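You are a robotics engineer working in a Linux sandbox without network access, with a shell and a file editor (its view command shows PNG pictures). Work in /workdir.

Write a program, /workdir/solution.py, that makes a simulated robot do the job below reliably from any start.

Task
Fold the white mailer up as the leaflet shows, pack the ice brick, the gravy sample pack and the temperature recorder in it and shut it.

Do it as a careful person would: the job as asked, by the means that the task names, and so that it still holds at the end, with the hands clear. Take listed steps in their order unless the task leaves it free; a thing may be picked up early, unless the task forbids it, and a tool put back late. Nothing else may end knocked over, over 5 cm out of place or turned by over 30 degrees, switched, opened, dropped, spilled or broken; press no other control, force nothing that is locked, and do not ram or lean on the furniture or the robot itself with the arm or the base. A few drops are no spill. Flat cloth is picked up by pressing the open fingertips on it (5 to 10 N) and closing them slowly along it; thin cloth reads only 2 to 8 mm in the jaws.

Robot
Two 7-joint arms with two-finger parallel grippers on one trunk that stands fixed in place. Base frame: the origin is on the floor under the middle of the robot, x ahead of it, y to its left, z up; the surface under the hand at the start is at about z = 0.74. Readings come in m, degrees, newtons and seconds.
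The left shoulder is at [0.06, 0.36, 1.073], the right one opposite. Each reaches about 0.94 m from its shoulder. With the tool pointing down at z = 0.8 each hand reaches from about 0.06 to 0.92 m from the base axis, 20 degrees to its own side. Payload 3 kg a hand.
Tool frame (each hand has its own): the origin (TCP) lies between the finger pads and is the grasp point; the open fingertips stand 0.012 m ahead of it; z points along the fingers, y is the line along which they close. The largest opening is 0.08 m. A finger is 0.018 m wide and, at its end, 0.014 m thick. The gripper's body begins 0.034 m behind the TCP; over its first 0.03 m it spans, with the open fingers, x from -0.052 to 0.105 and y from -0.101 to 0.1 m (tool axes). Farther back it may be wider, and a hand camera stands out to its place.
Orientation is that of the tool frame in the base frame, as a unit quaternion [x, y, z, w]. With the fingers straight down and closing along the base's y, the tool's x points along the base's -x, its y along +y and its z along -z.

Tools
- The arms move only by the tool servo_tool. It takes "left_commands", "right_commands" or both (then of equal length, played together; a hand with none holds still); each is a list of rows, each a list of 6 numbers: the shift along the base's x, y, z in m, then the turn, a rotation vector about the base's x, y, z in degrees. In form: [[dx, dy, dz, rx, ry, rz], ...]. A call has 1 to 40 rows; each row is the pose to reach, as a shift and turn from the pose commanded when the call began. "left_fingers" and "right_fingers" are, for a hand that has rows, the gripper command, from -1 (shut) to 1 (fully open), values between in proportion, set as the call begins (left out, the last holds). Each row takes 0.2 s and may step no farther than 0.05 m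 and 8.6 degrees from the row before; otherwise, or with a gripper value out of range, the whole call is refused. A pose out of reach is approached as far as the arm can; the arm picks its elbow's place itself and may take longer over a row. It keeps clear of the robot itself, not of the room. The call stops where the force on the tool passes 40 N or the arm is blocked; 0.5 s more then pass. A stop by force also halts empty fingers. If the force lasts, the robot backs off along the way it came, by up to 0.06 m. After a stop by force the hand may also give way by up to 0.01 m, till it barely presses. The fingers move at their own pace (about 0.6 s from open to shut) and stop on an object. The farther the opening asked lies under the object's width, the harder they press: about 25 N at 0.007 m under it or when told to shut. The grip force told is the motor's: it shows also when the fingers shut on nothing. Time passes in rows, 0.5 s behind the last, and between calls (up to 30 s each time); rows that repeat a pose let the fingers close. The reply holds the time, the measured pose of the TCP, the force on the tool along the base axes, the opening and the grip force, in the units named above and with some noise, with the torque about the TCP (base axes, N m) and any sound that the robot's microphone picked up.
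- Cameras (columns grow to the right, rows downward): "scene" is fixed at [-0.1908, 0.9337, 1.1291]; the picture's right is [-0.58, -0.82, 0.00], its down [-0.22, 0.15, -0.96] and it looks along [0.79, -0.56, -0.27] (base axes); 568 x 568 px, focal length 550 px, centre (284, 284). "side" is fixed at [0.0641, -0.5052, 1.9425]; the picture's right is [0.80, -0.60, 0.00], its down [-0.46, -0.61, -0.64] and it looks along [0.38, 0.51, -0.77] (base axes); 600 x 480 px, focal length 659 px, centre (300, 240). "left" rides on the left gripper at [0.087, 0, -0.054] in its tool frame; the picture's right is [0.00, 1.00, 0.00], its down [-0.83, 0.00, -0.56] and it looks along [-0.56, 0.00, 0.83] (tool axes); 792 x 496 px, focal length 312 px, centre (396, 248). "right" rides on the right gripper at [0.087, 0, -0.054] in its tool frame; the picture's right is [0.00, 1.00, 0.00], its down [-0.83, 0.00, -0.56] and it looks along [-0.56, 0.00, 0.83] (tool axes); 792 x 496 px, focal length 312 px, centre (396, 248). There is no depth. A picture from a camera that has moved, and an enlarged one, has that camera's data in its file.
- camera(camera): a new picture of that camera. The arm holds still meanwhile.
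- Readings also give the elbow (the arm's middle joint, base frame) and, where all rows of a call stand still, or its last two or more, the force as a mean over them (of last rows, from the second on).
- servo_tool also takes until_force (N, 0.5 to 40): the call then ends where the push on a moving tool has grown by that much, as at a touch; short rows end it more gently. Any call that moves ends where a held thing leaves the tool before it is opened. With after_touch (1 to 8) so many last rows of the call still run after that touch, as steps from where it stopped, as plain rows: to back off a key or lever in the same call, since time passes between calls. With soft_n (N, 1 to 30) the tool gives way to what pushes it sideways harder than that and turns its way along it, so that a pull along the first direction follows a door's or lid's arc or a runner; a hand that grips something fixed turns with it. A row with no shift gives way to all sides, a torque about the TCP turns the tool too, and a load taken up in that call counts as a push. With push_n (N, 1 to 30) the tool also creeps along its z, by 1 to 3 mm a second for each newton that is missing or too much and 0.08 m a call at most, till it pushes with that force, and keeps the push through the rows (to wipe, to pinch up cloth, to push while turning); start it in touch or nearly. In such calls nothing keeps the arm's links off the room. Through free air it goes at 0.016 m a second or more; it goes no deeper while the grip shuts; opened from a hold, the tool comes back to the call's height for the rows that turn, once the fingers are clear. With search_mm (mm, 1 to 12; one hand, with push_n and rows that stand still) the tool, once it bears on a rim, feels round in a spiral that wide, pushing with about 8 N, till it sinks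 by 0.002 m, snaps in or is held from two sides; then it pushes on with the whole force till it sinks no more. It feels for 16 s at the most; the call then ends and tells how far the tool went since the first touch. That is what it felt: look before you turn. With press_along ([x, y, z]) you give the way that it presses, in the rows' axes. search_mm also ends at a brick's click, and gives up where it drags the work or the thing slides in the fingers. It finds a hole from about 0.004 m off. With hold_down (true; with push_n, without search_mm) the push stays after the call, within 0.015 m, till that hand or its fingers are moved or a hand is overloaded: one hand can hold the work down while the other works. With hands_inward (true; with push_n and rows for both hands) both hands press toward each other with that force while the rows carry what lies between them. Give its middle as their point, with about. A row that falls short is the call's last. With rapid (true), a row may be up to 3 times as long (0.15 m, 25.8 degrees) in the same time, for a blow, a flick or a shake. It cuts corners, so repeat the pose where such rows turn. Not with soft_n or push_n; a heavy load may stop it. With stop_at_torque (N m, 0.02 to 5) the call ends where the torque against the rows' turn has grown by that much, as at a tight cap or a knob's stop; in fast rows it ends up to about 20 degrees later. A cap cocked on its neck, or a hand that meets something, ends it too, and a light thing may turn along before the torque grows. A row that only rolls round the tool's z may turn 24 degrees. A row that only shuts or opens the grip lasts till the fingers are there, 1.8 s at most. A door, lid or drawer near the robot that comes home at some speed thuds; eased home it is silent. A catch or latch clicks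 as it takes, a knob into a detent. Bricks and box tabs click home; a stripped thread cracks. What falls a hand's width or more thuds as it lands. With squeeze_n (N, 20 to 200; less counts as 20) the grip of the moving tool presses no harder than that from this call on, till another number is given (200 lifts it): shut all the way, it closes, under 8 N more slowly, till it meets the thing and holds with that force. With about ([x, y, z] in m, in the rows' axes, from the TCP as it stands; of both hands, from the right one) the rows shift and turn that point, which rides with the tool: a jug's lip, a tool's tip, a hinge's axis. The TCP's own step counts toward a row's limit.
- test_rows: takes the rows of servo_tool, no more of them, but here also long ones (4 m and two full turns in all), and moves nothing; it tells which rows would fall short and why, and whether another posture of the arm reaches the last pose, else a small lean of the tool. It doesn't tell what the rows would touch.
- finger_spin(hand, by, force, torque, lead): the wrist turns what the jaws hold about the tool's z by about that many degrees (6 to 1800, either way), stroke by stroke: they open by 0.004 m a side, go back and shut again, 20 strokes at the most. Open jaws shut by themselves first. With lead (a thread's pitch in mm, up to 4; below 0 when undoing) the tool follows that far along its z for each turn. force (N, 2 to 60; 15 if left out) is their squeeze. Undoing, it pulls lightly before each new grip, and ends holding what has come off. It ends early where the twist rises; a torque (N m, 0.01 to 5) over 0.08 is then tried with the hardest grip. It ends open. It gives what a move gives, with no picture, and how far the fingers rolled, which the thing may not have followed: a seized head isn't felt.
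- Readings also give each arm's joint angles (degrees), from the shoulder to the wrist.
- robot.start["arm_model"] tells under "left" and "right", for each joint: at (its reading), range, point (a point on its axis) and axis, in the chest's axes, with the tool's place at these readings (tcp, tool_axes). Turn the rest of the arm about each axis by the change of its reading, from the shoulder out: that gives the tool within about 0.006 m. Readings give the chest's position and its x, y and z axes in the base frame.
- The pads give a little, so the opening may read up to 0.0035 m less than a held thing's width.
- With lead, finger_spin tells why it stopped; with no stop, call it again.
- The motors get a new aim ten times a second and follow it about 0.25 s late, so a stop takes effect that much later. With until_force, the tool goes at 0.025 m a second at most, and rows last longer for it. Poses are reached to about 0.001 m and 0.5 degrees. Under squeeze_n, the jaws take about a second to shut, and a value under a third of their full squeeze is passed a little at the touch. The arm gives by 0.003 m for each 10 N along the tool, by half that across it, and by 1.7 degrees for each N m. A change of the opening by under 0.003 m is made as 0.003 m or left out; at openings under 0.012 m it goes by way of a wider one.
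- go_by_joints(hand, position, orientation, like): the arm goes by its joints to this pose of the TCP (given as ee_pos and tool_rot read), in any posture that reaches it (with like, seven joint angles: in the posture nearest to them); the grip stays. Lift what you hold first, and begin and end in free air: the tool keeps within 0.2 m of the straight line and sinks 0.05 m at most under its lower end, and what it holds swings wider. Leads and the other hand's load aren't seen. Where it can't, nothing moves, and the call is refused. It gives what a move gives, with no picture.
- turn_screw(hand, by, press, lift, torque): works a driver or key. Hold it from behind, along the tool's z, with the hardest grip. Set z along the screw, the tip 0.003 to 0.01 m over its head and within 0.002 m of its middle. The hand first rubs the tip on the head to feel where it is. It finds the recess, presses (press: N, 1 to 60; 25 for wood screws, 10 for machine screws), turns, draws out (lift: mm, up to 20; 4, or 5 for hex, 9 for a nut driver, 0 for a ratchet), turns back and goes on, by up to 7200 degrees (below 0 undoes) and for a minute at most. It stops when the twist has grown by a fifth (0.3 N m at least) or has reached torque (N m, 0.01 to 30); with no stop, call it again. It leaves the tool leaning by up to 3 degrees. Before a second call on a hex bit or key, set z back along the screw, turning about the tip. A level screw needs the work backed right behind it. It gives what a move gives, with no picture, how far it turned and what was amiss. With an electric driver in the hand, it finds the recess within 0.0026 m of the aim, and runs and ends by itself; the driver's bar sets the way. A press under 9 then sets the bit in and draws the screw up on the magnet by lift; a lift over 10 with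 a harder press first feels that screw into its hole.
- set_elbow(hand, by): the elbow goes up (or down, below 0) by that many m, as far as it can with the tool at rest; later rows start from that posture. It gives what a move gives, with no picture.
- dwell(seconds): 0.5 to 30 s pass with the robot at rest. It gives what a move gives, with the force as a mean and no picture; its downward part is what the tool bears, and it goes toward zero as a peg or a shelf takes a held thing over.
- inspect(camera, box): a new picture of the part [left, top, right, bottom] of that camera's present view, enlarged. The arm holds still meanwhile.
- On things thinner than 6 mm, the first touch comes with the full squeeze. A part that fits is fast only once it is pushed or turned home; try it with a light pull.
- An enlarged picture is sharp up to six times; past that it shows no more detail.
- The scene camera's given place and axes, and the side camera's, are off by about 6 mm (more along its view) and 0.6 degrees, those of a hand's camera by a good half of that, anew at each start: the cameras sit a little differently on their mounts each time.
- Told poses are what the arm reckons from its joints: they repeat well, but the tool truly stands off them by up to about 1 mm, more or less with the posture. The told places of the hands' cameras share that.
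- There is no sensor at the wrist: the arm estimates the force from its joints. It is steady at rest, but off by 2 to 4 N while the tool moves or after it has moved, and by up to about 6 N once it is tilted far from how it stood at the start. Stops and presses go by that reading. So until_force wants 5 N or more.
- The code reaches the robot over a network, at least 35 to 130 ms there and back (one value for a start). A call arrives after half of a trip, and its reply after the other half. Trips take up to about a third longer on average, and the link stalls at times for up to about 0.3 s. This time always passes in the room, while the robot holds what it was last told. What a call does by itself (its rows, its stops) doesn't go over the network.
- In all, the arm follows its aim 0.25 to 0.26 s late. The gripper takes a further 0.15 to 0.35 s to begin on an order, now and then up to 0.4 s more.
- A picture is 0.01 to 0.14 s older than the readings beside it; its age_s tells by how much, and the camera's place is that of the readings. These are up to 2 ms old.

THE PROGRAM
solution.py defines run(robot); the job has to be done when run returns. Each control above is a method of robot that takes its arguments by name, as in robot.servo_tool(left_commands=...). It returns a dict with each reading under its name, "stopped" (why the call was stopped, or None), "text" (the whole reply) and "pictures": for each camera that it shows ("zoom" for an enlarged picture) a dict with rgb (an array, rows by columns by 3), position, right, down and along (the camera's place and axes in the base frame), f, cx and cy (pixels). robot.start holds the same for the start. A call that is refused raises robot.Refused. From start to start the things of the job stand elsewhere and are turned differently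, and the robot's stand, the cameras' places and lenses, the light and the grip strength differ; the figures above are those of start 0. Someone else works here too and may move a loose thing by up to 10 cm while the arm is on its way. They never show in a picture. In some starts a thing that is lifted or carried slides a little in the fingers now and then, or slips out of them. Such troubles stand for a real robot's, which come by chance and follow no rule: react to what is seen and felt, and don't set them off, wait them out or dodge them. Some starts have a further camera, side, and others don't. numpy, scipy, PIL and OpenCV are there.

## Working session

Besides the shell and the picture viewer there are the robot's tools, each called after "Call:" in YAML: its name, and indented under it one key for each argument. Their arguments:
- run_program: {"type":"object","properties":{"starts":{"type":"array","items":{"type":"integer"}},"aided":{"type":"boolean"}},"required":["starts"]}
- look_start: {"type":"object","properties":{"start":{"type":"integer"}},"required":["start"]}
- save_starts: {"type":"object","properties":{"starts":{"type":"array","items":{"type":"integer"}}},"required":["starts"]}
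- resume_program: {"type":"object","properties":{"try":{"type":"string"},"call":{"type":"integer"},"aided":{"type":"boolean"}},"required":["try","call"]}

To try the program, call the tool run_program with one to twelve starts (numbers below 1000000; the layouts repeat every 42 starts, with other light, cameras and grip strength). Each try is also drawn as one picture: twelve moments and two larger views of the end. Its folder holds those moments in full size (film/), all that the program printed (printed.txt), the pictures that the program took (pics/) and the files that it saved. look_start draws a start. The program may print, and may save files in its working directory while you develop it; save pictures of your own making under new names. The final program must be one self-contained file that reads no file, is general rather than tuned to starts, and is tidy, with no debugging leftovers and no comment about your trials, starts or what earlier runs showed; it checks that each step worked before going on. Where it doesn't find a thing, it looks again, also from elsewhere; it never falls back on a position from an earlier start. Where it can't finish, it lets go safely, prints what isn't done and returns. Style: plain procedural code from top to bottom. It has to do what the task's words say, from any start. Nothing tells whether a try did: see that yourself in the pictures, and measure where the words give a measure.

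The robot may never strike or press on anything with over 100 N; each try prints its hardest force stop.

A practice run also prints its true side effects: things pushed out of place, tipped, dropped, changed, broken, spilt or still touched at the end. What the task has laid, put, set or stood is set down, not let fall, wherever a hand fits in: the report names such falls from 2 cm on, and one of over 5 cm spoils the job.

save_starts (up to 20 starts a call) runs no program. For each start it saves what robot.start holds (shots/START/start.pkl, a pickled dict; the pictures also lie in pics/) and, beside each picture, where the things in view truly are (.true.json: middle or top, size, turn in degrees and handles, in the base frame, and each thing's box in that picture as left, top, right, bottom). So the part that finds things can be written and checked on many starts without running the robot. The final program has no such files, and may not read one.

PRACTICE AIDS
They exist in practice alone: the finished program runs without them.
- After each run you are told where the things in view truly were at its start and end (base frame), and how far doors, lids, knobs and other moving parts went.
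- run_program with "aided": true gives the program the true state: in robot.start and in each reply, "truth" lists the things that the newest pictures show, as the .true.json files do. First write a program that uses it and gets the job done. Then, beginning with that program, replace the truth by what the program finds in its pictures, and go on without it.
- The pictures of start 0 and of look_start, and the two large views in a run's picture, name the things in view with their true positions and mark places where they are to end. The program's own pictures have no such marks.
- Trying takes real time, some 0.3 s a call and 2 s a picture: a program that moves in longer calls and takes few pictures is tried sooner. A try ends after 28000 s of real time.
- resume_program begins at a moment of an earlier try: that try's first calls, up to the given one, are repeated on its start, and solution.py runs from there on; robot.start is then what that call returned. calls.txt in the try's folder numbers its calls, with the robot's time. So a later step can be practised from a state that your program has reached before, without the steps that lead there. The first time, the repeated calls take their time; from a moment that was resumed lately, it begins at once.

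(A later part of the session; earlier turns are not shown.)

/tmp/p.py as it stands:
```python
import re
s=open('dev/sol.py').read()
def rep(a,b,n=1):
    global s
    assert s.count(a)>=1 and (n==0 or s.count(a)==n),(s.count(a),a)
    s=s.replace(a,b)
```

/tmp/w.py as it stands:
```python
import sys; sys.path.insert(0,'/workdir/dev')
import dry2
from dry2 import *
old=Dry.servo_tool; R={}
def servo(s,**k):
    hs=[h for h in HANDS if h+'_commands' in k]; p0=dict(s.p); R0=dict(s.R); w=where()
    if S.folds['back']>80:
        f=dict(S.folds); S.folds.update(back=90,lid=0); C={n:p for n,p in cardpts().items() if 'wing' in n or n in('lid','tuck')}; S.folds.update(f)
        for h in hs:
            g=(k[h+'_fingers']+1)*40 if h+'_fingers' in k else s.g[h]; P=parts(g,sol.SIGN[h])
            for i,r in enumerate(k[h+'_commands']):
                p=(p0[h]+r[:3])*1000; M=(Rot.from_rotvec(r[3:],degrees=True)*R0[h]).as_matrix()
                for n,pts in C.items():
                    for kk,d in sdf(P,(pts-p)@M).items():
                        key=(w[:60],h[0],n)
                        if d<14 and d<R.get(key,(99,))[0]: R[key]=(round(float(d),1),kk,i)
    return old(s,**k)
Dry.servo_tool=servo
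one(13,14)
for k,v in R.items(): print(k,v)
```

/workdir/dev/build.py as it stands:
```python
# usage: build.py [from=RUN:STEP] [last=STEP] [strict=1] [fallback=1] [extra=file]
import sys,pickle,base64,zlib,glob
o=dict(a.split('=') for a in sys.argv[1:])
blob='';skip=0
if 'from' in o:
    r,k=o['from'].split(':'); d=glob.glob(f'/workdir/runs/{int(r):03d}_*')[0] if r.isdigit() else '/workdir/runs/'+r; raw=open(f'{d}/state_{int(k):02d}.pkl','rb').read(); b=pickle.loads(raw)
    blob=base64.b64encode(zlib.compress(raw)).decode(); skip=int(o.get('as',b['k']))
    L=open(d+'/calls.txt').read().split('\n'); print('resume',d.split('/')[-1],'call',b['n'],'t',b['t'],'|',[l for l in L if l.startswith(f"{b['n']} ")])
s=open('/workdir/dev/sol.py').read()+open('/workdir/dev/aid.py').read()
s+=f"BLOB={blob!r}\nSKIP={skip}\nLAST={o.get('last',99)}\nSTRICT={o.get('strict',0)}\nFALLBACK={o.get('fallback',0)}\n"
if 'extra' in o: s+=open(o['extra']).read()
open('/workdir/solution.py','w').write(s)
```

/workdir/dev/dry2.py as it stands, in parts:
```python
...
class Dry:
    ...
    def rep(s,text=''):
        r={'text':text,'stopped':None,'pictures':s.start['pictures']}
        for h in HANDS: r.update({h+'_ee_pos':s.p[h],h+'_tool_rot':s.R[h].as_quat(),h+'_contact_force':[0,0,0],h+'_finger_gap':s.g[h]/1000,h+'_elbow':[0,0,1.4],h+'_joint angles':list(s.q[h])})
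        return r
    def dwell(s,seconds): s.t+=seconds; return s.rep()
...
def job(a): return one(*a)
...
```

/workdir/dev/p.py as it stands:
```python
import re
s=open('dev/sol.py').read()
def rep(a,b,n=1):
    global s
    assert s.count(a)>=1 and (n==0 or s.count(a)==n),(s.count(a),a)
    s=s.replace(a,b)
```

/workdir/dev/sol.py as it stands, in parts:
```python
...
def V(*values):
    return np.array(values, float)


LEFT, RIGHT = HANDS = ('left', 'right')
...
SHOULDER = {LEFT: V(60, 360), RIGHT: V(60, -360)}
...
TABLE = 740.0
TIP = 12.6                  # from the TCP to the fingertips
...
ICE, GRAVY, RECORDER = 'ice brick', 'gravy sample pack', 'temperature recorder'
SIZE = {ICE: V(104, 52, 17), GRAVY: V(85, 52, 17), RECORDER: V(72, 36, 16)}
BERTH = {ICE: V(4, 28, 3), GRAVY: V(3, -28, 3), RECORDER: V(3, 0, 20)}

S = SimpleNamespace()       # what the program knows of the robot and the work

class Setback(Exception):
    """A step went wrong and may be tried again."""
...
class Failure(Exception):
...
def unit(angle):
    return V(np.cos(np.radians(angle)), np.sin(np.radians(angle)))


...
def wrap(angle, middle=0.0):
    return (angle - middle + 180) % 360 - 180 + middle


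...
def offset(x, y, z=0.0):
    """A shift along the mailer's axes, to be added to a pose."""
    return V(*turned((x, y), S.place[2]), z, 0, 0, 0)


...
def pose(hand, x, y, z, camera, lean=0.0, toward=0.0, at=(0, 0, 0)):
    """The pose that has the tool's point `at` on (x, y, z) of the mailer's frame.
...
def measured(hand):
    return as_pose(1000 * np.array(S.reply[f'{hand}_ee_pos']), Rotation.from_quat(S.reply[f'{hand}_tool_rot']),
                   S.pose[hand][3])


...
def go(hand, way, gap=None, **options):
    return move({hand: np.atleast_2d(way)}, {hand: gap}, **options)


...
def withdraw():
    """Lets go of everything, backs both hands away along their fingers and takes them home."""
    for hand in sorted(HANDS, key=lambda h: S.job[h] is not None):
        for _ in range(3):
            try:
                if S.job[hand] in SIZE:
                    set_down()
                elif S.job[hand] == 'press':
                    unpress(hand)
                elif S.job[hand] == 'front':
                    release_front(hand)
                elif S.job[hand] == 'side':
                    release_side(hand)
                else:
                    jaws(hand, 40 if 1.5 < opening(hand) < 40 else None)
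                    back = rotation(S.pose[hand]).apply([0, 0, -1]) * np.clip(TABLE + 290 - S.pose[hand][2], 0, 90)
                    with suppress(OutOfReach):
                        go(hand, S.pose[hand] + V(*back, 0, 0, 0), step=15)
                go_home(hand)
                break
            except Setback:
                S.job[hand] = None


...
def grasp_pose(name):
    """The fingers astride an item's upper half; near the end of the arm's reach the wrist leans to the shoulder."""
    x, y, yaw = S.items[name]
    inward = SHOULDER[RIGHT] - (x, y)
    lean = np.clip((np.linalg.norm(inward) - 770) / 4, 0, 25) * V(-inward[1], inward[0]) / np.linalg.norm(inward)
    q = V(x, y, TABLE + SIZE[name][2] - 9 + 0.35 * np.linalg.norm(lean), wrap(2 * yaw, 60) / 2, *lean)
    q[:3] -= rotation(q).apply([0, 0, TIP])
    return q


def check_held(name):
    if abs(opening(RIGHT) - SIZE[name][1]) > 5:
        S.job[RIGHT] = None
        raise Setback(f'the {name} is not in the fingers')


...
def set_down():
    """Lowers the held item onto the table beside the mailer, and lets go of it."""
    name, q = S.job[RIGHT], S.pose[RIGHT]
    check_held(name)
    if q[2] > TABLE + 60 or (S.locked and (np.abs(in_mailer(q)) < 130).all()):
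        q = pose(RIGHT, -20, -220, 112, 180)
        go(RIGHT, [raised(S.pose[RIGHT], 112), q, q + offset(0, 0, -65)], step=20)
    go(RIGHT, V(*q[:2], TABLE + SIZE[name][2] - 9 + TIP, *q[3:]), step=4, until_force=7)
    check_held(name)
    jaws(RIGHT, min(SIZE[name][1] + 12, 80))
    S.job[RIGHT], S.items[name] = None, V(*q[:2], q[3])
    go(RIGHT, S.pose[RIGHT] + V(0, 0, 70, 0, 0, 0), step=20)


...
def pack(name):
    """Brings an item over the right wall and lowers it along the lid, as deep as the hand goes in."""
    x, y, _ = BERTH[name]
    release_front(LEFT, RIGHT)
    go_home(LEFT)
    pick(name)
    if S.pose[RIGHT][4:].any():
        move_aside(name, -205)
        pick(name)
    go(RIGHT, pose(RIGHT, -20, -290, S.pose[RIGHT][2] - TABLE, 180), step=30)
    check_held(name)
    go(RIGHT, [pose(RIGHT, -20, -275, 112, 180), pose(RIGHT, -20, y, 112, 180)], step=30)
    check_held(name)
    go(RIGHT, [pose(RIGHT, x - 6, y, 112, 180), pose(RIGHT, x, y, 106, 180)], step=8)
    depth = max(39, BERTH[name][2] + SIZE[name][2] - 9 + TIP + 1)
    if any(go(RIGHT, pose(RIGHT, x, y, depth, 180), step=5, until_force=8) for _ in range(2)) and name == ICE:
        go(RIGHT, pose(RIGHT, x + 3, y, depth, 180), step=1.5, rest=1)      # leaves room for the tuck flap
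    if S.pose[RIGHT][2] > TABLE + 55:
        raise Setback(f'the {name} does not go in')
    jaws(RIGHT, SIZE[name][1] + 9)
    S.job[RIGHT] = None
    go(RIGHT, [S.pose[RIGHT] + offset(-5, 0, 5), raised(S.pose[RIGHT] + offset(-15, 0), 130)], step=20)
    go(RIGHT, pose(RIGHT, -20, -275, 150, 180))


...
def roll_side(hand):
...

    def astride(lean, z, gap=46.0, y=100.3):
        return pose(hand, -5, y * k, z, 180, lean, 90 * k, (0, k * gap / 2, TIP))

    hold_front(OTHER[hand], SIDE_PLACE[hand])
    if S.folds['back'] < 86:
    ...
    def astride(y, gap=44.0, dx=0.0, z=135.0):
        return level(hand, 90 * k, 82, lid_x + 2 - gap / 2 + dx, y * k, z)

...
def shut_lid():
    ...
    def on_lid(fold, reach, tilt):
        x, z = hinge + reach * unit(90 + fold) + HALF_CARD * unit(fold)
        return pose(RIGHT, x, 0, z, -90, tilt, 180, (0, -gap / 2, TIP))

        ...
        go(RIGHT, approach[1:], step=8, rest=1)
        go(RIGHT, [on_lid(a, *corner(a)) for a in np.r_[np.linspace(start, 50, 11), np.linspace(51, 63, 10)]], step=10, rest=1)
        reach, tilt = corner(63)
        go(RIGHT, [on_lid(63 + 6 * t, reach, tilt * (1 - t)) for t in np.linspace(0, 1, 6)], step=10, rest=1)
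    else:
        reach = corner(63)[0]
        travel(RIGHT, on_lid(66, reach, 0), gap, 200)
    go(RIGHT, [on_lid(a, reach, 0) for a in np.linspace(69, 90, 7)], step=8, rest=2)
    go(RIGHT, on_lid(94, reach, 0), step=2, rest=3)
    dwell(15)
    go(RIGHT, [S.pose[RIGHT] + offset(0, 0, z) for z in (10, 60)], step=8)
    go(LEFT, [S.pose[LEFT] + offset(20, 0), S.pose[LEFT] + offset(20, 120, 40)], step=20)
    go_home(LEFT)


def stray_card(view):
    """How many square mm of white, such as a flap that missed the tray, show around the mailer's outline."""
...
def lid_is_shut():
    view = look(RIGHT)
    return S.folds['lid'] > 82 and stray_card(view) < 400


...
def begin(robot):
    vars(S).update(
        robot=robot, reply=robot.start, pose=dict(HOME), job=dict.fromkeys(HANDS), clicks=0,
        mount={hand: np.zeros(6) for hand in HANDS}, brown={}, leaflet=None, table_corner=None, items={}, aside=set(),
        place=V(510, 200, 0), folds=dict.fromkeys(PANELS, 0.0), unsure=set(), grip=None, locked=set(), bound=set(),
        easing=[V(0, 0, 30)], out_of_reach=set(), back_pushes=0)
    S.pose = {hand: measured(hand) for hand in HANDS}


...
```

```bash
cd /workdir && python3 - <<'E'
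exec(open('/workdir/dev/p.py').read())
rep('''    def astride(lean, z, gap=46.0, y=100.3):
        return pose(hand, -5, y * k, z, 180, lean, 90 * k, (0, k * gap / 2, TIP))
''','''    def astride(lean, z, gap=46.0, y=100.3):
        x = np.interp(y, (100.3, 115), (-9 if lean > 45 else -5, -18))      # keeps the hand off the tip of the lid's wing
        return pose(hand, x, y * k, z, 180, lean, 90 * k, (0, k * gap / 2, TIP))
''')
rep('''BERTH = {ICE: V(4, 28, 3), GRAVY: V(3, -28, 3), RECORDER: V(3, 0, 20)}
''','''BERTH = {ICE: V(4, 28, 3), GRAVY: V(3, -28, 3), RECORDER: V(3, 0, 20)}
OFF_CENTRE = {ICE: 8.0, GRAVY: 2.0, RECORDER: 2.0}      # how far toward its front end an item is gripped
''')
rep('''    x, y, yaw = S.items[name]
    inward = SHOULDER[RIGHT] - (x, y)
    lean = np.clip((np.linalg.norm(inward) - 770) / 4, 0, 25) * V(-inward[1], inward[0]) / np.linalg.norm(inward)
    q = V(x, y, TABLE + SIZE[name][2] - 9 + 0.35 * np.linalg.norm(lean), wrap(2 * yaw, 60) / 2, *lean)
''','''    yaw = wrap(2 * S.items[name][2], 60) / 2
    x, y = S.items[name][:2] - OFF_CENTRE[name] * unit(yaw)
    inward = SHOULDER[RIGHT] - (x, y)
    lean = np.clip((np.linalg.norm(inward) - 770) / 4, 0, 25) * V(-inward[1], inward[0]) / np.linalg.norm(inward)
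    q = V(x, y, TABLE + SIZE[name][2] - 9 + 0.35 * np.linalg.norm(lean), yaw, *lean)
''')
rep('''    S.job[RIGHT], S.items[name] = None, V(*q[:2], q[3])
''','''    S.job[RIGHT], S.items[name] = None, V(*(q[:2] + OFF_CENTRE[name] * unit(q[3])), q[3])
''')
rep('''    x, y, _ = BERTH[name]
''','''    x, y = BERTH[name][:2] - (OFF_CENTRE[name], 0)
''')
rep('''    go(RIGHT, pose(RIGHT, -20, -290, S.pose[RIGHT][2] - TABLE, 180), step=30)
    check_held(name)
    go(RIGHT, [pose(RIGHT, -20, -275, 112, 180), pose(RIGHT, -20, y, 112, 180)], step=30)
''','''    go(RIGHT, pose(RIGHT, x - 24, -290, S.pose[RIGHT][2] - TABLE, 180), step=30)
    check_held(name)
    go(RIGHT, [pose(RIGHT, x - 24, -275, 112, 180), pose(RIGHT, x - 24, y, 112, 180)], step=30)
''')
rep('''    if any(go(RIGHT, pose(RIGHT, x, y, depth, 180), step=5, until_force=8) for _ in range(2)) and name == ICE:
        go(RIGHT, pose(RIGHT, x + 3, y, depth, 180), step=1.5, rest=1)      # leaves room for the tuck flap
    if S.pose[RIGHT][2] > TABLE + 55:
        raise Setback(f'the {name} does not go in')
''','''    for _ in range(3):
        if go(RIGHT, pose(RIGHT, x, y, depth, 180), step=5, until_force=8):
            break
    if S.pose[RIGHT][2] > TABLE + 55:
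        raise Setback(f'the {name} does not go in')
    if name == ICE:         # only against the back wall does it leave room for the tuck flap
        go(RIGHT, S.pose[RIGHT] + offset(5, 0), step=1.5, rest=2)
''')
rep('''    go(RIGHT, on_lid(94, reach, 0), step=2, rest=3)
    dwell(15)
''','''    go(RIGHT, on_lid(94, reach, 0), step=2, rest=3)
    dwell(15)
    S.lid_gap = measured(RIGHT)[2] - on_lid(90, reach, 0)[2]
''')
rep('''    return S.folds['lid'] > 82 and stray_card(view) < 400''','''    return S.lid_gap < 1 and S.folds['lid'] > 80 and stray_card(view) < 400''')
rep('''out_of_reach=set(), back_pushes=0)''','''out_of_reach=set(), back_pushes=0, lid_gap=np.inf)''')
open('/workdir/dev/sol.py','w').write(s)
E
sed -i "s/for k,v in R.items(): print(k,v)/for k,v in R.items():\n    if k[0].startswith(('roll','pack')) and (v[0]<11.5 or 'wing' in k[2]): print(k,v)/" /tmp/w.py; OMP_NUM_THREADS=1 python3 /tmp/w.py | grep -v ':13[4-6][5-9]'; OMP_NUM_THREADS=1 python3 dev/dry2.py 18 4 13 | cut -c1-200; tail -60 dev/aid.py
```

```text
('roll_side:1350', 'r', 'right wing') (11.9, 'aux', 5)
('roll_side:1351', 'r', 'right wing') (11.9, 'aux', 5)
('roll_side:1363', 'r', 'right wing') (11.9, 'aux', 4)
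('roll_side:1364', 'r', 'right wing') (11.9, 'aux', 10)
('roll_side:1371', 'r', 'right wing') (13.3, 'aux', 0)
('roll_side:1350', 'l', 'left wing') (11.9, 'aux', 0)
('roll_side:1351', 'l', 'left wing') (11.9, 'aux', 0)
('roll_side:1363', 'l', 'left wing') (11.9, 'aux', 0)
('roll_side:1364', 'l', 'left wing') (11.9, 'aux', 0)
('roll_side:1371', 'l', 'left wing') (13.3, 'aux', 0)
('pack:917', 'r', 'lid') (5.9, 'aux', 4)
('pack:917', 'r', 'tuck') (5.9, 'aux', 4)
('pack:920', 'r', 'lid') (5.9, 'aux', 13)
('pack:920', 'r', 'tuck') (7.1, 'aux', 0)
('pack:925', 'r', 'lid') (5.9, 'aux', 5)
('pack:926', 'r', 'lid') (5.9, 'aux', 4)
('pack:928', 'r', 'lid') (10.9, 'aux', 0)
start 4 [382. 284.  18.] calls 336 t 962
  roll_side:1348 arm 3 j6/l7 row 14/15 [ 44.  30. -15. 127.  17.  25.  16.] [ 18.  27.  17. 131. -22.  24. -37.]
  roll_side:1349 arm 4 j6/l7 row 0/7 [ 44.  30. -15. 127.  17.  25.  16.] [ 18.  27.  17. 131. -22.  24. -37.]
  roll_side:1350 arm 7 j6/l7 row 0/6 [ 43.  30. -14. 128.  17.  24.  15.] [ 18.  27.  17. 131. -22.  24. -37.]
start 13 [509. 205.  -1.] calls 336 t 957
  roll_side:1348 arm 3 j6/l7 row 14/15 [ 44.  30. -15. 127.  17.  25.  16.] [ 18.  27.  17. 131. -22.  24. -37.]
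  roll_side:1349 arm 4 j6/l7 row 0/7 [ 44.  30. -15. 127.  17.  25.  16.] [ 18.  27.  17. 131. -22.  24. -37.]
  roll_side:1350 arm 7 j6/l7 row 0/6 [ 43.  30. -14. 128.  17.  24.  15.] [ 18.  27.  17. 131. -22.  24. -37.]
            o += f' {short(n)}{"" if n in names else "?"}={S.folds[n]:.0f}' + (f'/{folds[n]:.0f}' if n in folds else '')
    log(re.sub(r'\[ +', '[', re.sub(r' +', ' ', o)))
    if not ok and place is not None and FALLBACK:
        S.place = place; S.folds.update(folds); S.unsure = set(); return True
    return ok
_fit_item = fit_item
def fit_item(view, name):
    keep('item_' + name[0], view, name=name)
    i = _fit_item(view, name); o = f'I {name} {i}'
    if D.truth and name in D.truth:
        t = D.truth[name]; tr = V(1000 * t['centre'][0], 1000 * t['centre'][1], t['yaw'])
        if i is None: o += f' true{tr} box{t.get("box")}'
        else: d = i - tr; d[2] = wrap(2 * d[2]) / 2; o += f' err{d}'
    log(o); return i
_calibrate = calibrate
def calibrate(views):
    for i, v in enumerate(views): keep(f'cal{i}', v)
    ok = _calibrate(views); place, _ = true_state()
    log('CAL', ok, S.place, None if place is None else S.place - place, {h: S.mount[h].round(2).tolist() for h in HANDS},
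        round(float(min(agreement(v, S.place, S.folds) for v in views)), 2), 'table', S.table_corner, 'leaflet', S.leaflet)
    return ok
_is_packed = is_packed
def is_packed(name):
    ok = _is_packed(name); o = f'P {name} {ok}'
    for n in SIZE:
        if D.truth and n in D.truth:
            t = D.truth[n]; c = 1000 * np.array(t['centre']); o += f' {n[0]}{V(*in_mailer(c), c[2] - TABLE, wrap(2 * (t["yaw"] - S.place[2])) / 2, t["tilt"])}'
    log(o); return ok
_withdraw = withdraw
def withdraw():
    e = sys.exc_info()[1]
    log('WITHDRAW', repr(e))
    if e is not None and STRICT and 'not in the fingers' not in str(e) and 'met something' not in str(e) and 'has moved' not in str(e):
        for c in ('scene', LEFT, RIGHT): S.robot.camera(camera=c)
        raise SystemExit
    _withdraw()
_achieve = achieve
def achieve(act, check, *args):
    if act is move_aside: return _achieve(act, check, *args)
    D.k += 1
    if D.k <= SKIP: return
    pickle.dump(dict(S=state(), k=D.k - 1, n=D.n, t=D.t), open(f'state_{D.k - 1:02d}.pkl', 'wb'))
    if D.k > LAST + 1: raise SystemExit
    log(f'== {D.k - 1} {act.__name__} {args} after call {D.n} t={D.t:.1f}')
    def checked(*a):
        ok = check(*a); log('CHECK', check.__name__, ok if ok else 'FAILED')
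        if not ok and STRICT: raise SystemExit
        return ok
    _achieve(act, checked if check else None, *args)
_begin = begin
def begin(robot):
    if BLOB:
        b = pickle.loads(zlib.decompress(base64.b64decode(BLOB))); vars(S).update(b['S']); S.robot = Proxy(robot); D.n = b['n']
    else: _begin(Proxy(robot))
_run = run
def run(robot):
    try: _run(robot)
    except SystemExit: log('EXIT')
    except Exception: log(traceback.format_exc()); raise
    log('END', D.t, D.n)
```

```bash
cd /workdir && cp dev/sol.py dev/sol_085.py && python3 dev/build.py; tail -c 300 solution.py; grep -n "^STRICT\|^FALLBACK\|STRICT *=" solution.py | cut -c1-150
```

```text
vars(S).update(b['S']); S.robot = Proxy(robot); D.n = b['n']
    else: _begin(Proxy(robot))
_run = run
def run(robot):
    try: _run(robot)
    except SystemExit: log('EXIT')
    except Exception: log(traceback.format_exc()); raise
    log('END', D.t, D.n)
BLOB=''
SKIP=0
LAST=99
STRICT=0
FALLBACK=0
1702:STRICT=0
1703:FALLBACK=0
```

Call:
run_program:
  starts: [4,44,45,48,50,51,53,56,57,58,61]
  aided: true

```text
start 4: the program ran to its end; ended at 1219 s after 482 calls; force stops 0; side effects: none; picture: runs/085_start4/film.png
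truly, at the start (base frame, m): white mailer middle [0.382, 0.284, 0.741], turned -72.0 degrees; ice brick middle [0.665, -0.132, 0.748], turned 112.0 degrees; white mailer inside top [0.386, 0.285, 0.743], turned -72.0 degrees; gravy sample pack middle [0.471, -0.058, 0.748], turned 14.0 degrees; temperature recorder middle [0.328, -0.091, 0.748], turned 66.0 degrees; white mailer back wall middle [0.471, 0.313, 0.741], turned to -0.0 degrees (shut 90.0, open 0.0); white mailer left outer wall middle [0.34, 0.41, 0.741], turned to -0.0 degrees (shut 90.0, open 0.0); white mailer left back ear middle [0.431, 0.428, 0.741], turned to 0.0 degrees (shut 90.0, open 0.0); white mailer left wall top middle [0.328, 0.446, 0.741], turned to 0.0 degrees (shut 90.0, open 0.0); white mailer front wall middle [0.293, 0.255, 0.741], turned to 0.0 degrees (shut 90.0, open 0.0); white mailer left front ear middle [0.256, 0.37, 0.741], turned to -0.0 degrees (shut 90.0, open 0.0); white mailer lid middle [0.558, 0.342, 0.741], turned to -0.0 degrees (shut 90.0, open 0.0); white mailer left lid wing middle [0.523, 0.449, 0.741], turned to 0.0 degrees (shut 90.0, open 0.0); white mailer left inner wall middle [0.317, 0.482, 0.741], turned to 0.0 degrees (shut 90.0, open 0.0); white mailer right back ear middle [0.507, 0.197, 0.741], turned to 0.0 degrees (shut 90.0, open 0.0); white mailer right outer wall middle [0.423, 0.157, 0.741], turned to -0.0 degrees (shut 90.0, open 0.0)
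truly, at the end (base frame, m): white mailer middle [0.489, 0.079, 0.741], turned -91.0 degrees; ice brick middle [0.492, 0.105, 0.751], turned 0.0 degrees; white mailer inside top [0.493, 0.079, 0.743], turned -91.0 degrees; gravy sample pack middle [0.492, 0.05, 0.751], turned -1.0 degrees; temperature recorder middle [0.494, 0.077, 0.768], turned -2.0 degrees; white mailer left wall top middle [0.491, 0.174, 0.811], turned to 88.5 degrees (shut 90.0, open 0.0); white mailer left outer wall middle [0.491, 0.177, 0.776], turned to 89.6 degrees (shut 90.0, open 0.0); white mailer left front ear middle [0.458, 0.175, 0.775], turned to 89.5 degrees (shut 90.0, open 0.0); white mailer left inner wall middle [0.491, 0.17, 0.777], turned to 90.9 degrees (shut 90.0, open 0.0); white mailer left lid wing middle [0.492, 0.164, 0.783], turned to 93.4 degrees (shut 90.0, open 0.0); white mailer left back ear middle [0.523, 0.173, 0.774], turned to 89.5 degrees (shut 90.0, open 0.0); white mailer lid middle [0.489, 0.079, 0.808], turned to 91.3 degrees (shut 90.0, open 0.0); leaflet middle [0.801, 0.575, 0.873], turned -87.0 degrees; white mailer front wall middle [0.429, 0.08, 0.776], turned to 89.3 degrees (shut 90.0, open 0.0); white mailer tuck flap middle [0.432, 0.08, 0.775], turned to 88.3 degrees (shut 90.0, open 0.0); white mailer back wall middle [0.547, 0.078, 0.776], turned to 91.0 degrees (shut 90.0, open 0.0)
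truly, parts that move: white mailer back wall turns from 90 (shut) to 0 (open) degrees: -0 at the start, -0 to 156.5 on the way, 91 at the end; white mailer left outer wall turns from 90 (shut) to 0 (open) degrees: -0 at the start, -0.5 to 90.4 on the way, 89.6 at the end; white mailer left back ear turns from 90 (shut) to 0 (open) degrees: 0 at the start, -59.8 to 136.9 on the way, 89.5 at the end; white mailer left wall top turns from 90 (shut) to 0 (open) degrees: 0 at the start, -0.5 to 99.6 on the way, 88.5 at the end; white mailer front wall turns from 90 (shut) to 0 (open) degrees: 0 at the start, 0 to 108.9 on the way, 89.3 at the end; white mailer left front ear turns from 90 (shut) to 0 (open) degrees: -0 at the start, -0 to 148.9 on the way, 89.5 at the end; white mailer lid turns from 90 (shut) to 0 (open) degrees: -0 at the start, -2 to 91.3 on the way, 91.3 at the end; white mailer left lid wing turns from 90 (shut) to 0 (open) degrees: 0 at the start, 0 to 156.5 on the way, 93.4 at the end
The mailer is folded, packed and shut.

start 44: the program ran to its end; ended at 932 s after 391 calls; force stops 0; side effects: none; picture: runs/085_start44/film.png
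truly, at the start (base frame, m): white mailer middle [0.548, 0.176, 0.741], turned -122.0 degrees; ice brick middle [0.575, -0.138, 0.748], turned 76.0 degrees; white mailer inside top [0.551, 0.174, 0.743], turned -122.0 degrees; gravy sample pack middle [0.445, -0.204, 0.748], turned 70.0 degrees; temperature recorder middle [0.67, -0.254, 0.748], turned -46.0 degrees; white mailer left outer wall middle [0.618, 0.289, 0.741], turned to -0.0 degrees (shut 90.0, open 0.0); white mailer left wall top middle [0.637, 0.321, 0.741], turned to 0.0 degrees (shut 90.0, open 0.0); white mailer left back ear middle [0.69, 0.231, 0.741], turned to 0.0 degrees (shut 90.0, open 0.0); white mailer left inner wall middle [0.657, 0.353, 0.741], turned to 0.0 degrees (shut 90.0, open 0.0); white mailer left front ear middle [0.533, 0.327, 0.741], turned to -0.0 degrees (shut 90.0, open 0.0); white mailer back wall middle [0.628, 0.127, 0.741], turned to -0.0 degrees (shut 90.0, open 0.0); white mailer left lid wing middle [0.765, 0.175, 0.741], turned to 0.0 degrees (shut 90.0, open 0.0); white mailer front wall middle [0.469, 0.225, 0.741], turned to 0.0 degrees (shut 90.0, open 0.0); white mailer lid middle [0.706, 0.079, 0.741], turned to -0.0 degrees (shut 90.0, open 0.0); white mailer right back ear middle [0.563, 0.024, 0.741], turned to 0.0 degrees (shut 90.0, open 0.0); white mailer right outer wall middle [0.478, 0.063, 0.741], turned to -0.0 degrees (shut 90.0, open 0.0)
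truly, at the end (base frame, m): white mailer middle [0.552, 0.082, 0.741], turned -92.0 degrees; ice brick middle [0.555, 0.109, 0.751], turned 0.0 degrees; white mailer inside top [0.556, 0.081, 0.743], turned -92.0 degrees; gravy sample pack middle [0.526, -0.099, 0.748], turned -2.0 degrees; temperature recorder middle [0.67, -0.254, 0.748], turned -46.0 degrees; white mailer left lid wing middle [0.612, 0.193, 0.868], turned to 4.6 degrees (shut 90.0, open 0.0); white mailer left wall top middle [0.554, 0.177, 0.811], turned to 89.5 degrees (shut 90.0, open 0.0); white mailer left front ear middle [0.521, 0.177, 0.775], turned to 89.5 degrees (shut 90.0, open 0.0); white mailer left outer wall middle [0.554, 0.18, 0.776], turned to 89.6 degrees (shut 90.0, open 0.0); white mailer left inner wall middle [0.554, 0.173, 0.777], turned to 89.9 degrees (shut 90.0, open 0.0); white mailer tuck flap middle [0.611, 0.08, 0.956], turned to -0.0 degrees (shut 90.0, open 0.0); white mailer left back ear middle [0.587, 0.176, 0.775], turned to 89.5 degrees (shut 90.0, open 0.0); white mailer lid middle [0.611, 0.08, 0.868], turned to 0.6 degrees (shut 90.0, open 0.0); white mailer front wall middle [0.492, 0.083, 0.776], turned to 89.3 degrees (shut 90.0, open 0.0); white mailer right lid wing middle [0.608, -0.033, 0.868], turned to 0.4 degrees (shut 90.0, open 0.0)
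truly, parts that move: white mailer left outer wall turns from 90 (shut) to 0 (open) degrees: -0 at the start, -0.7 to 90.4 on the way, 89.6 at the end; white mailer left wall top turns from 90 (shut) to 0 (open) degrees: 0 at the start, -0.5 to 99.6 on the way, 89.5 at the end; white mailer left back ear turns from 90 (shut) to 0 (open) degrees: 0 at the start, -55.7 to 139.1 on the way, 89.5 at the end; white mailer left inner wall turns from 90 (shut) to 0 (open) degrees: 0 at the start, 0 to 106.8 on the way, 89.9 at the end; white mailer left front ear turns from 90 (shut) to 0 (open) degrees: -0 at the start, -0 to 144 on the way, 89.5 at the end; white mailer back wall turns from 90 (shut) to 0 (open) degrees: -0 at the start, -0 to 155.3 on the way, 89.4 at the end; white mailer left lid wing turns from 90 (shut) to 0 (open) degrees: 0 at the start, 0 to 18.3 on the way, 4.6 at the end; white mailer front wall turns from 90 (shut) to 0 (open) degrees: 0 at the start, 0 to 109.3 on the way, 89.3 at the end
Setback: stopped in row 8 (right hand): the held thing left the tool; the commanded pose is now the measured one
Setback: the fingers met something over the gravy sample pack
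Setback: the fingers met something over the gravy sample pack
Stopped: three attempts failed. Not done: packing the gravy sample pack, packing the temperature recorder, the tuck flap, the right wing, the left wing, shutting the lid.

start 45: the program ran to its end; ended at 1112 s after 428 calls; force stops 0; side effects: none; picture: runs/085_start45/film.png
truly, at the start (base frame, m): white mailer middle [0.541, 0.143, 0.741], turned -26.0 degrees; ice brick middle [0.419, -0.265, 0.748], turned 35.0 degrees; white mailer inside top [0.543, 0.146, 0.743], turned -26.0 degrees; gravy sample pack middle [0.68, -0.27, 0.748], turned -150.0 degrees; temperature recorder middle [0.562, -0.197, 0.748], turned 64.0 degrees; white mailer right back ear middle [0.691, 0.173, 0.741], turned to 0.0 degrees (shut 90.0, open 0.0); white mailer right outer wall middle [0.661, 0.085, 0.741], turned to -0.0 degrees (shut 90.0, open 0.0); white mailer right wall top middle [0.695, 0.069, 0.741], turned to 0.0 degrees (shut 90.0, open 0.0); white mailer right inner wall middle [0.729, 0.052, 0.741], turned to 0.0 degrees (shut 90.0, open 0.0); white mailer back wall middle [0.582, 0.227, 0.741], turned to -0.0 degrees (shut 90.0, open 0.0); white mailer right lid wing middle [0.723, 0.261, 0.741], turned to 0.0 degrees (shut 90.0, open 0.0); white mailer right front ear middle [0.61, 0.007, 0.741], turned to -0.0 degrees (shut 90.0, open 0.0); white mailer lid middle [0.622, 0.31, 0.741], turned to -0.0 degrees (shut 90.0, open 0.0); white mailer front wall middle [0.501, 0.059, 0.741], turned to 0.0 degrees (shut 90.0, open 0.0); white mailer left back ear middle [0.472, 0.279, 0.741], turned to 0.0 degrees (shut 90.0, open 0.0); white mailer tuck flap middle [0.66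, 0.389, 0.741], turned to -0.0 degrees (shut 90.0, open 0.0)
truly, at the end (base frame, m): white mailer middle [0.553, 0.083, 0.741], turned -91.0 degrees; ice brick middle [0.555, 0.113, 0.751], turned 1.0 degrees; white mailer inside top [0.557, 0.083, 0.743], turned -91.0 degrees; gravy sample pack middle [0.555, 0.057, 0.751], turned 180.0 degrees; temperature recorder middle [0.556, 0.087, 0.768], turned 0.0 degrees; white mailer left wall top middle [0.554, 0.178, 0.811], turned to 87.8 degrees (shut 90.0, open 0.0); white mailer left front ear middle [0.521, 0.179, 0.775], turned to 89.5 degrees (shut 90.0, open 0.0); white mailer left outer wall middle [0.554, 0.182, 0.776], turned to 89.6 degrees (shut 90.0, open 0.0); white mailer left lid wing middle [0.555, 0.169, 0.782], turned to 92.2 degrees (shut 90.0, open 0.0); white mailer left inner wall middle [0.554, 0.175, 0.777], turned to 91.6 degrees (shut 90.0, open 0.0); white mailer left back ear middle [0.586, 0.178, 0.774], turned to 89.5 degrees (shut 90.0, open 0.0); white mailer lid middle [0.554, 0.083, 0.808], turned to 91.5 degrees (shut 90.0, open 0.0); white mailer front wall middle [0.494, 0.084, 0.776], turned to 89.4 degrees (shut 90.0, open 0.0); white mailer tuck flap middle [0.497, 0.084, 0.775], turned to 88.1 degrees (shut 90.0, open 0.0)
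truly, parts that move: white mailer right back ear turns from 90 (shut) to 0 (open) degrees: 0 at the start, -56.1 to 136.1 on the way, 89.5 at the end; white mailer right outer wall turns from 90 (shut) to 0 (open) degrees: -0 at the start, -4 to 90.4 on the way, 89.6 at the end; white mailer right wall top turns from 90 (shut) to 0 (open) degrees: 0 at the start, 0 to 99.3 on the way, 88.3 at the end; white mailer right inner wall turns from 90 (shut) to 0 (open) degrees: 0 at the start, 0 to 109.6 on the way, 91.1 at the end; white mailer back wall turns from 90 (shut) to 0 (open) degrees: -0 at the start, -0 to 155.4 on the way, 90.8 at the end; white mailer right lid wing turns from 90 (shut) to 0 (open) degrees: 0 at the start, -5.3 to 157.5 on the way, 93.6 at the end; white mailer right front ear turns from 90 (shut) to 0 (open) degrees: -0 at the start, -0 to 146.2 on the way, 89.5 at the end; white mailer lid turns from 90 (shut) to 0 (open) degrees: -0 at the start, -0.9 to 91.5 on the way, 91.5 at the end
The mailer is folded, packed and shut.

start 48: the program ran to its end; ended at 1210 s after 465 calls; force stops 0; side effects: none; picture: runs/085_start48/film.png
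truly, at the start (base frame, m): white mailer middle [0.548, 0.261, 0.741], turned -130.0 degrees; ice brick middle [0.489, -0.002, 0.748], turned 37.0 degrees; white mailer inside top [0.551, 0.258, 0.743], turned -130.0 degrees; gravy sample pack middle [0.466, -0.153, 0.748], turned 33.0 degrees; temperature recorder middle [0.707, -0.08, 0.748], turned 12.0 degrees; white mailer left front ear middle [0.556, 0.413, 0.741], turned to -0.0 degrees (shut 90.0, open 0.0); white mailer left outer wall middle [0.633, 0.363, 0.741], turned to -0.0 degrees (shut 90.0, open 0.0); white mailer front wall middle [0.476, 0.321, 0.741], turned to 0.0 degrees (shut 90.0, open 0.0); white mailer left wall top middle [0.658, 0.391, 0.741], turned to 0.0 degrees (shut 90.0, open 0.0); white mailer left inner wall middle [0.682, 0.42, 0.741], turned to 0.0 degrees (shut 90.0, open 0.0); white mailer left back ear middle [0.696, 0.294, 0.741], turned to 0.0 degrees (shut 90.0, open 0.0); white mailer back wall middle [0.619, 0.201, 0.741], turned to -0.0 degrees (shut 90.0, open 0.0); white mailer right lid wing middle [0.617, 0.055, 0.741], turned to 0.0 degrees (shut 90.0, open 0.0); white mailer right front ear middle [0.399, 0.228, 0.741], turned to -0.0 degrees (shut 90.0, open 0.0); white mailer right back ear middle [0.54, 0.109, 0.741], turned to 0.0 degrees (shut 90.0, open 0.0); white mailer right inner wall middle [0.413, 0.102, 0.741], turned to 0.0 degrees (shut 90.0, open 0.0)
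truly, at the end (base frame, m): white mailer middle [0.542, 0.083, 0.741], turned -92.0 degrees; ice brick middle [0.544, 0.111, 0.751], turned 0.0 degrees; white mailer inside top [0.546, 0.083, 0.743], turned -92.0 degrees; gravy sample pack middle [0.544, 0.057, 0.751], turned -2.0 degrees; temperature recorder middle [0.545, 0.084, 0.768], turned -2.0 degrees; white mailer left wall top middle [0.545, 0.178, 0.811], turned to 87.4 degrees (shut 90.0, open 0.0); white mailer left front ear middle [0.512, 0.179, 0.775], turned to 89.5 degrees (shut 90.0, open 0.0); white mailer left outer wall middle [0.545, 0.182, 0.776], turned to 89.6 degrees (shut 90.0, open 0.0); white mailer left inner wall middle [0.544, 0.175, 0.777], turned to 92.0 degrees (shut 90.0, open 0.0); white mailer left lid wing middle [0.545, 0.169, 0.783], turned to 93.5 degrees (shut 90.0, open 0.0); white mailer left back ear middle [0.576, 0.177, 0.774], turned to 89.5 degrees (shut 90.0, open 0.0); white mailer lid middle [0.542, 0.083, 0.808], turned to 91.2 degrees (shut 90.0, open 0.0); white mailer front wall middle [0.482, 0.085, 0.776], turned to 89.3 degrees (shut 90.0, open 0.0); white mailer tuck flap middle [0.485, 0.085, 0.775], turned to 88.4 degrees (shut 90.0, open 0.0); white mailer back wall middle [0.6, 0.081, 0.776], turned to 91.1 degrees (shut 90.0, open 0.0)
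truly, parts that move: white mailer left front ear turns from 90 (shut) to 0 (open) degrees: -0 at the start, -0 to 148.7 on the way, 89.5 at the end; white mailer left outer wall turns from 90 (shut) to 0 (open) degrees: -0 at the start, -0.8 to 90.4 on the way, 89.6 at the end; white mailer front wall turns from 90 (shut) to 0 (open) degrees: 0 at the start, 0 to 108.6 on the way, 89.3 at the end; white mailer left wall top turns from 90 (shut) to 0 (open) degrees: 0 at the start, -0.5 to 99.6 on the way, 87.4 at the end; white mailer left inner wall turns from 90 (shut) to 0 (open) degrees: 0 at the start, 0 to 110.4 on the way, 92 at the end; white mailer left back ear turns from 90 (shut) to 0 (open) degrees: 0 at the start, -54 to 138 on the way, 89.5 at the end; white mailer back wall turns from 90 (shut) to 0 (open) degrees: -0 at the start, -0 to 154.8 on the way, 91.1 at the end; white mailer right lid wing turns from 90 (shut) to 0 (open) degrees: 0 at the start, -4.5 to 156.9 on the way, 93.6 at the end
Setback: stopped in row 11 (right hand): the held thing left the tool; the commanded pose is now the measured one
The mailer is folded, packed and shut.

start 50: the program ran to its end; ended at 1288 s after 515 calls; force stops 0; side effects: none; picture: runs/085_start50/film.png
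truly, at the start (base frame, m): white mailer middle [0.508, 0.188, 0.741], turned -62.0 degrees; ice brick middle [0.442, -0.203, 0.748], turned -98.0 degrees; white mailer inside top [0.512, 0.19, 0.743], turned -62.0 degrees; gravy sample pack middle [0.568, -0.113, 0.748], turned 99.0 degrees; temperature recorder middle [0.416, -0.053, 0.748], turned 66.0 degrees; white mailer left outer wall middle [0.445, 0.305, 0.741], turned to -0.0 degrees (shut 90.0, open 0.0); white mailer back wall middle [0.591, 0.232, 0.741], turned to -0.0 degrees (shut 90.0, open 0.0); white mailer front wall middle [0.426, 0.143, 0.741], turned to 0.0 degrees (shut 90.0, open 0.0); white mailer left back ear middle [0.532, 0.338, 0.741], turned to 0.0 degrees (shut 90.0, open 0.0); white mailer left front ear middle [0.37, 0.25, 0.741], turned to -0.0 degrees (shut 90.0, open 0.0); white mailer left wall top middle [0.427, 0.338, 0.741], turned to 0.0 degrees (shut 90.0, open 0.0); white mailer right inner wall middle [0.608, 0.005, 0.741], turned to 0.0 degrees (shut 90.0, open 0.0); white mailer left inner wall middle [0.409, 0.371, 0.741], turned to 0.0 degrees (shut 90.0, open 0.0); white mailer right outer wall middle [0.572, 0.071, 0.741], turned to -0.0 degrees (shut 90.0, open 0.0); white mailer right back ear middle [0.647, 0.125, 0.741], turned to 0.0 degrees (shut 90.0, open 0.0); white mailer lid middle [0.672, 0.276, 0.741], turned to -0.0 degrees (shut 90.0, open 0.0)
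truly, at the end (base frame, m): white mailer middle [0.526, 0.08, 0.741], turned -88.0 degrees; ice brick middle [0.527, 0.108, 0.751], turned -177.0 degrees; white mailer inside top [0.53, 0.081, 0.743], turned -88.0 degrees; gravy sample pack middle [0.53, 0.052, 0.751], turned 2.0 degrees; temperature recorder middle [0.53, 0.08, 0.768], turned 3.0 degrees; white mailer left wall top middle [0.522, 0.176, 0.811], turned to 87.7 degrees (shut 90.0, open 0.0); white mailer left outer wall middle [0.522, 0.179, 0.776], turned to 89.6 degrees (shut 90.0, open 0.0); white mailer left front ear middle [0.489, 0.174, 0.775], turned to 89.5 degrees (shut 90.0, open 0.0); white mailer left lid wing middle [0.524, 0.168, 0.782], turned to 89.2 degrees (shut 90.0, open 0.0); white mailer left inner wall middle [0.522, 0.172, 0.777], turned to 91.7 degrees (shut 90.0, open 0.0); white mailer left back ear middle [0.554, 0.177, 0.774], turned to 89.5 degrees (shut 90.0, open 0.0); white mailer lid middle [0.526, 0.081, 0.808], turned to 91.3 degrees (shut 90.0, open 0.0); white mailer front wall middle [0.467, 0.078, 0.776], turned to 89.3 degrees (shut 90.0, open 0.0); white mailer tuck flap middle [0.47, 0.078, 0.775], turned to 88.3 degrees (shut 90.0, open 0.0); white mailer back wall middle [0.584, 0.083, 0.776], turned to 91.0 degrees (shut 90.0, open 0.0)
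truly, parts that move: white mailer left outer wall turns from 90 (shut) to 0 (open) degrees: -0 at the start, -0.8 to 90.4 on the way, 89.6 at the end; white mailer back wall turns from 90 (shut) to 0 (open) degrees: -0 at the start, -0 to 155.5 on the way, 91 at the end; white mailer front wall turns from 90 (shut) to 0 (open) degrees: 0 at the start, 0 to 107.9 on the way, 89.3 at the end; white mailer left back ear turns from 90 (shut) to 0 (open) degrees: 0 at the start, -56.5 to 138.9 on the way, 89.5 at the end; white mailer left front ear turns from 90 (shut) to 0 (open) degrees: -0 at the start, -0 to 147.7 on the way, 89.5 at the end; white mailer left wall top turns from 90 (shut) to 0 (open) degrees: 0 at the start, -0.5 to 99.7 on the way, 87.7 at the end; white mailer right inner wall turns from 90 (shut) to 0 (open) degrees: 0 at the start, -0.1 to 108.6 on the way, 90.7 at the end; white mailer left inner wall turns from 90 (shut) to 0 (open) degrees: 0 at the start, 0 to 110 on the way, 91.7 at the end
Setback: stopped in row 3 (right hand): the held thing left the tool; the commanded pose is now the measured one
Setback: stopped in row 4 (right hand): the held thing left the tool; the commanded pose is now the measured one
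The mailer is folded, packed and shut.

start 51: the program ran to its end; ended at 1146 s after 439 calls; force stops 0; side effects: none; picture: runs/085_start51/film.png
truly, at the start (base frame, m): white mailer middle [0.588, 0.178, 0.741], turned -137.0 degrees; ice brick middle [0.463, -0.3, 0.748], turned -46.0 degrees; white mailer inside top [0.59, 0.175, 0.743], turned -137.0 degrees; gravy sample pack middle [0.546, -0.176, 0.748], turned 0.0 degrees; temperature recorder middle [0.638, -0.131, 0.748], turned -98.0 degrees; white mailer front wall middle [0.524, 0.246, 0.741], turned to 0.0 degrees (shut 90.0, open 0.0); white mailer left front ear middle [0.613, 0.328, 0.741], turned to -0.0 degrees (shut 90.0, open 0.0); white mailer left outer wall middle [0.685, 0.269, 0.741], turned to -0.0 degrees (shut 90.0, open 0.0); white mailer right front ear middle [0.436, 0.162, 0.741], turned to -0.0 degrees (shut 90.0, open 0.0); white mailer back wall middle [0.652, 0.11, 0.741], turned to -0.0 degrees (shut 90.0, open 0.0); white mailer left wall top middle [0.712, 0.295, 0.741], turned to 0.0 degrees (shut 90.0, open 0.0); white mailer right outer wall middle [0.491, 0.087, 0.741], turned to -0.0 degrees (shut 90.0, open 0.0); white mailer left back ear middle [0.739, 0.194, 0.741], turned to 0.0 degrees (shut 90.0, open 0.0); white mailer left inner wall middle [0.74, 0.32, 0.741], turned to 0.0 degrees (shut 90.0, open 0.0); white mailer right wall top middle [0.463, 0.061, 0.741], turned to 0.0 degrees (shut 90.0, open 0.0); white mailer right back ear middle [0.562, 0.028, 0.741], turned to 0.0 degrees (shut 90.0, open 0.0)
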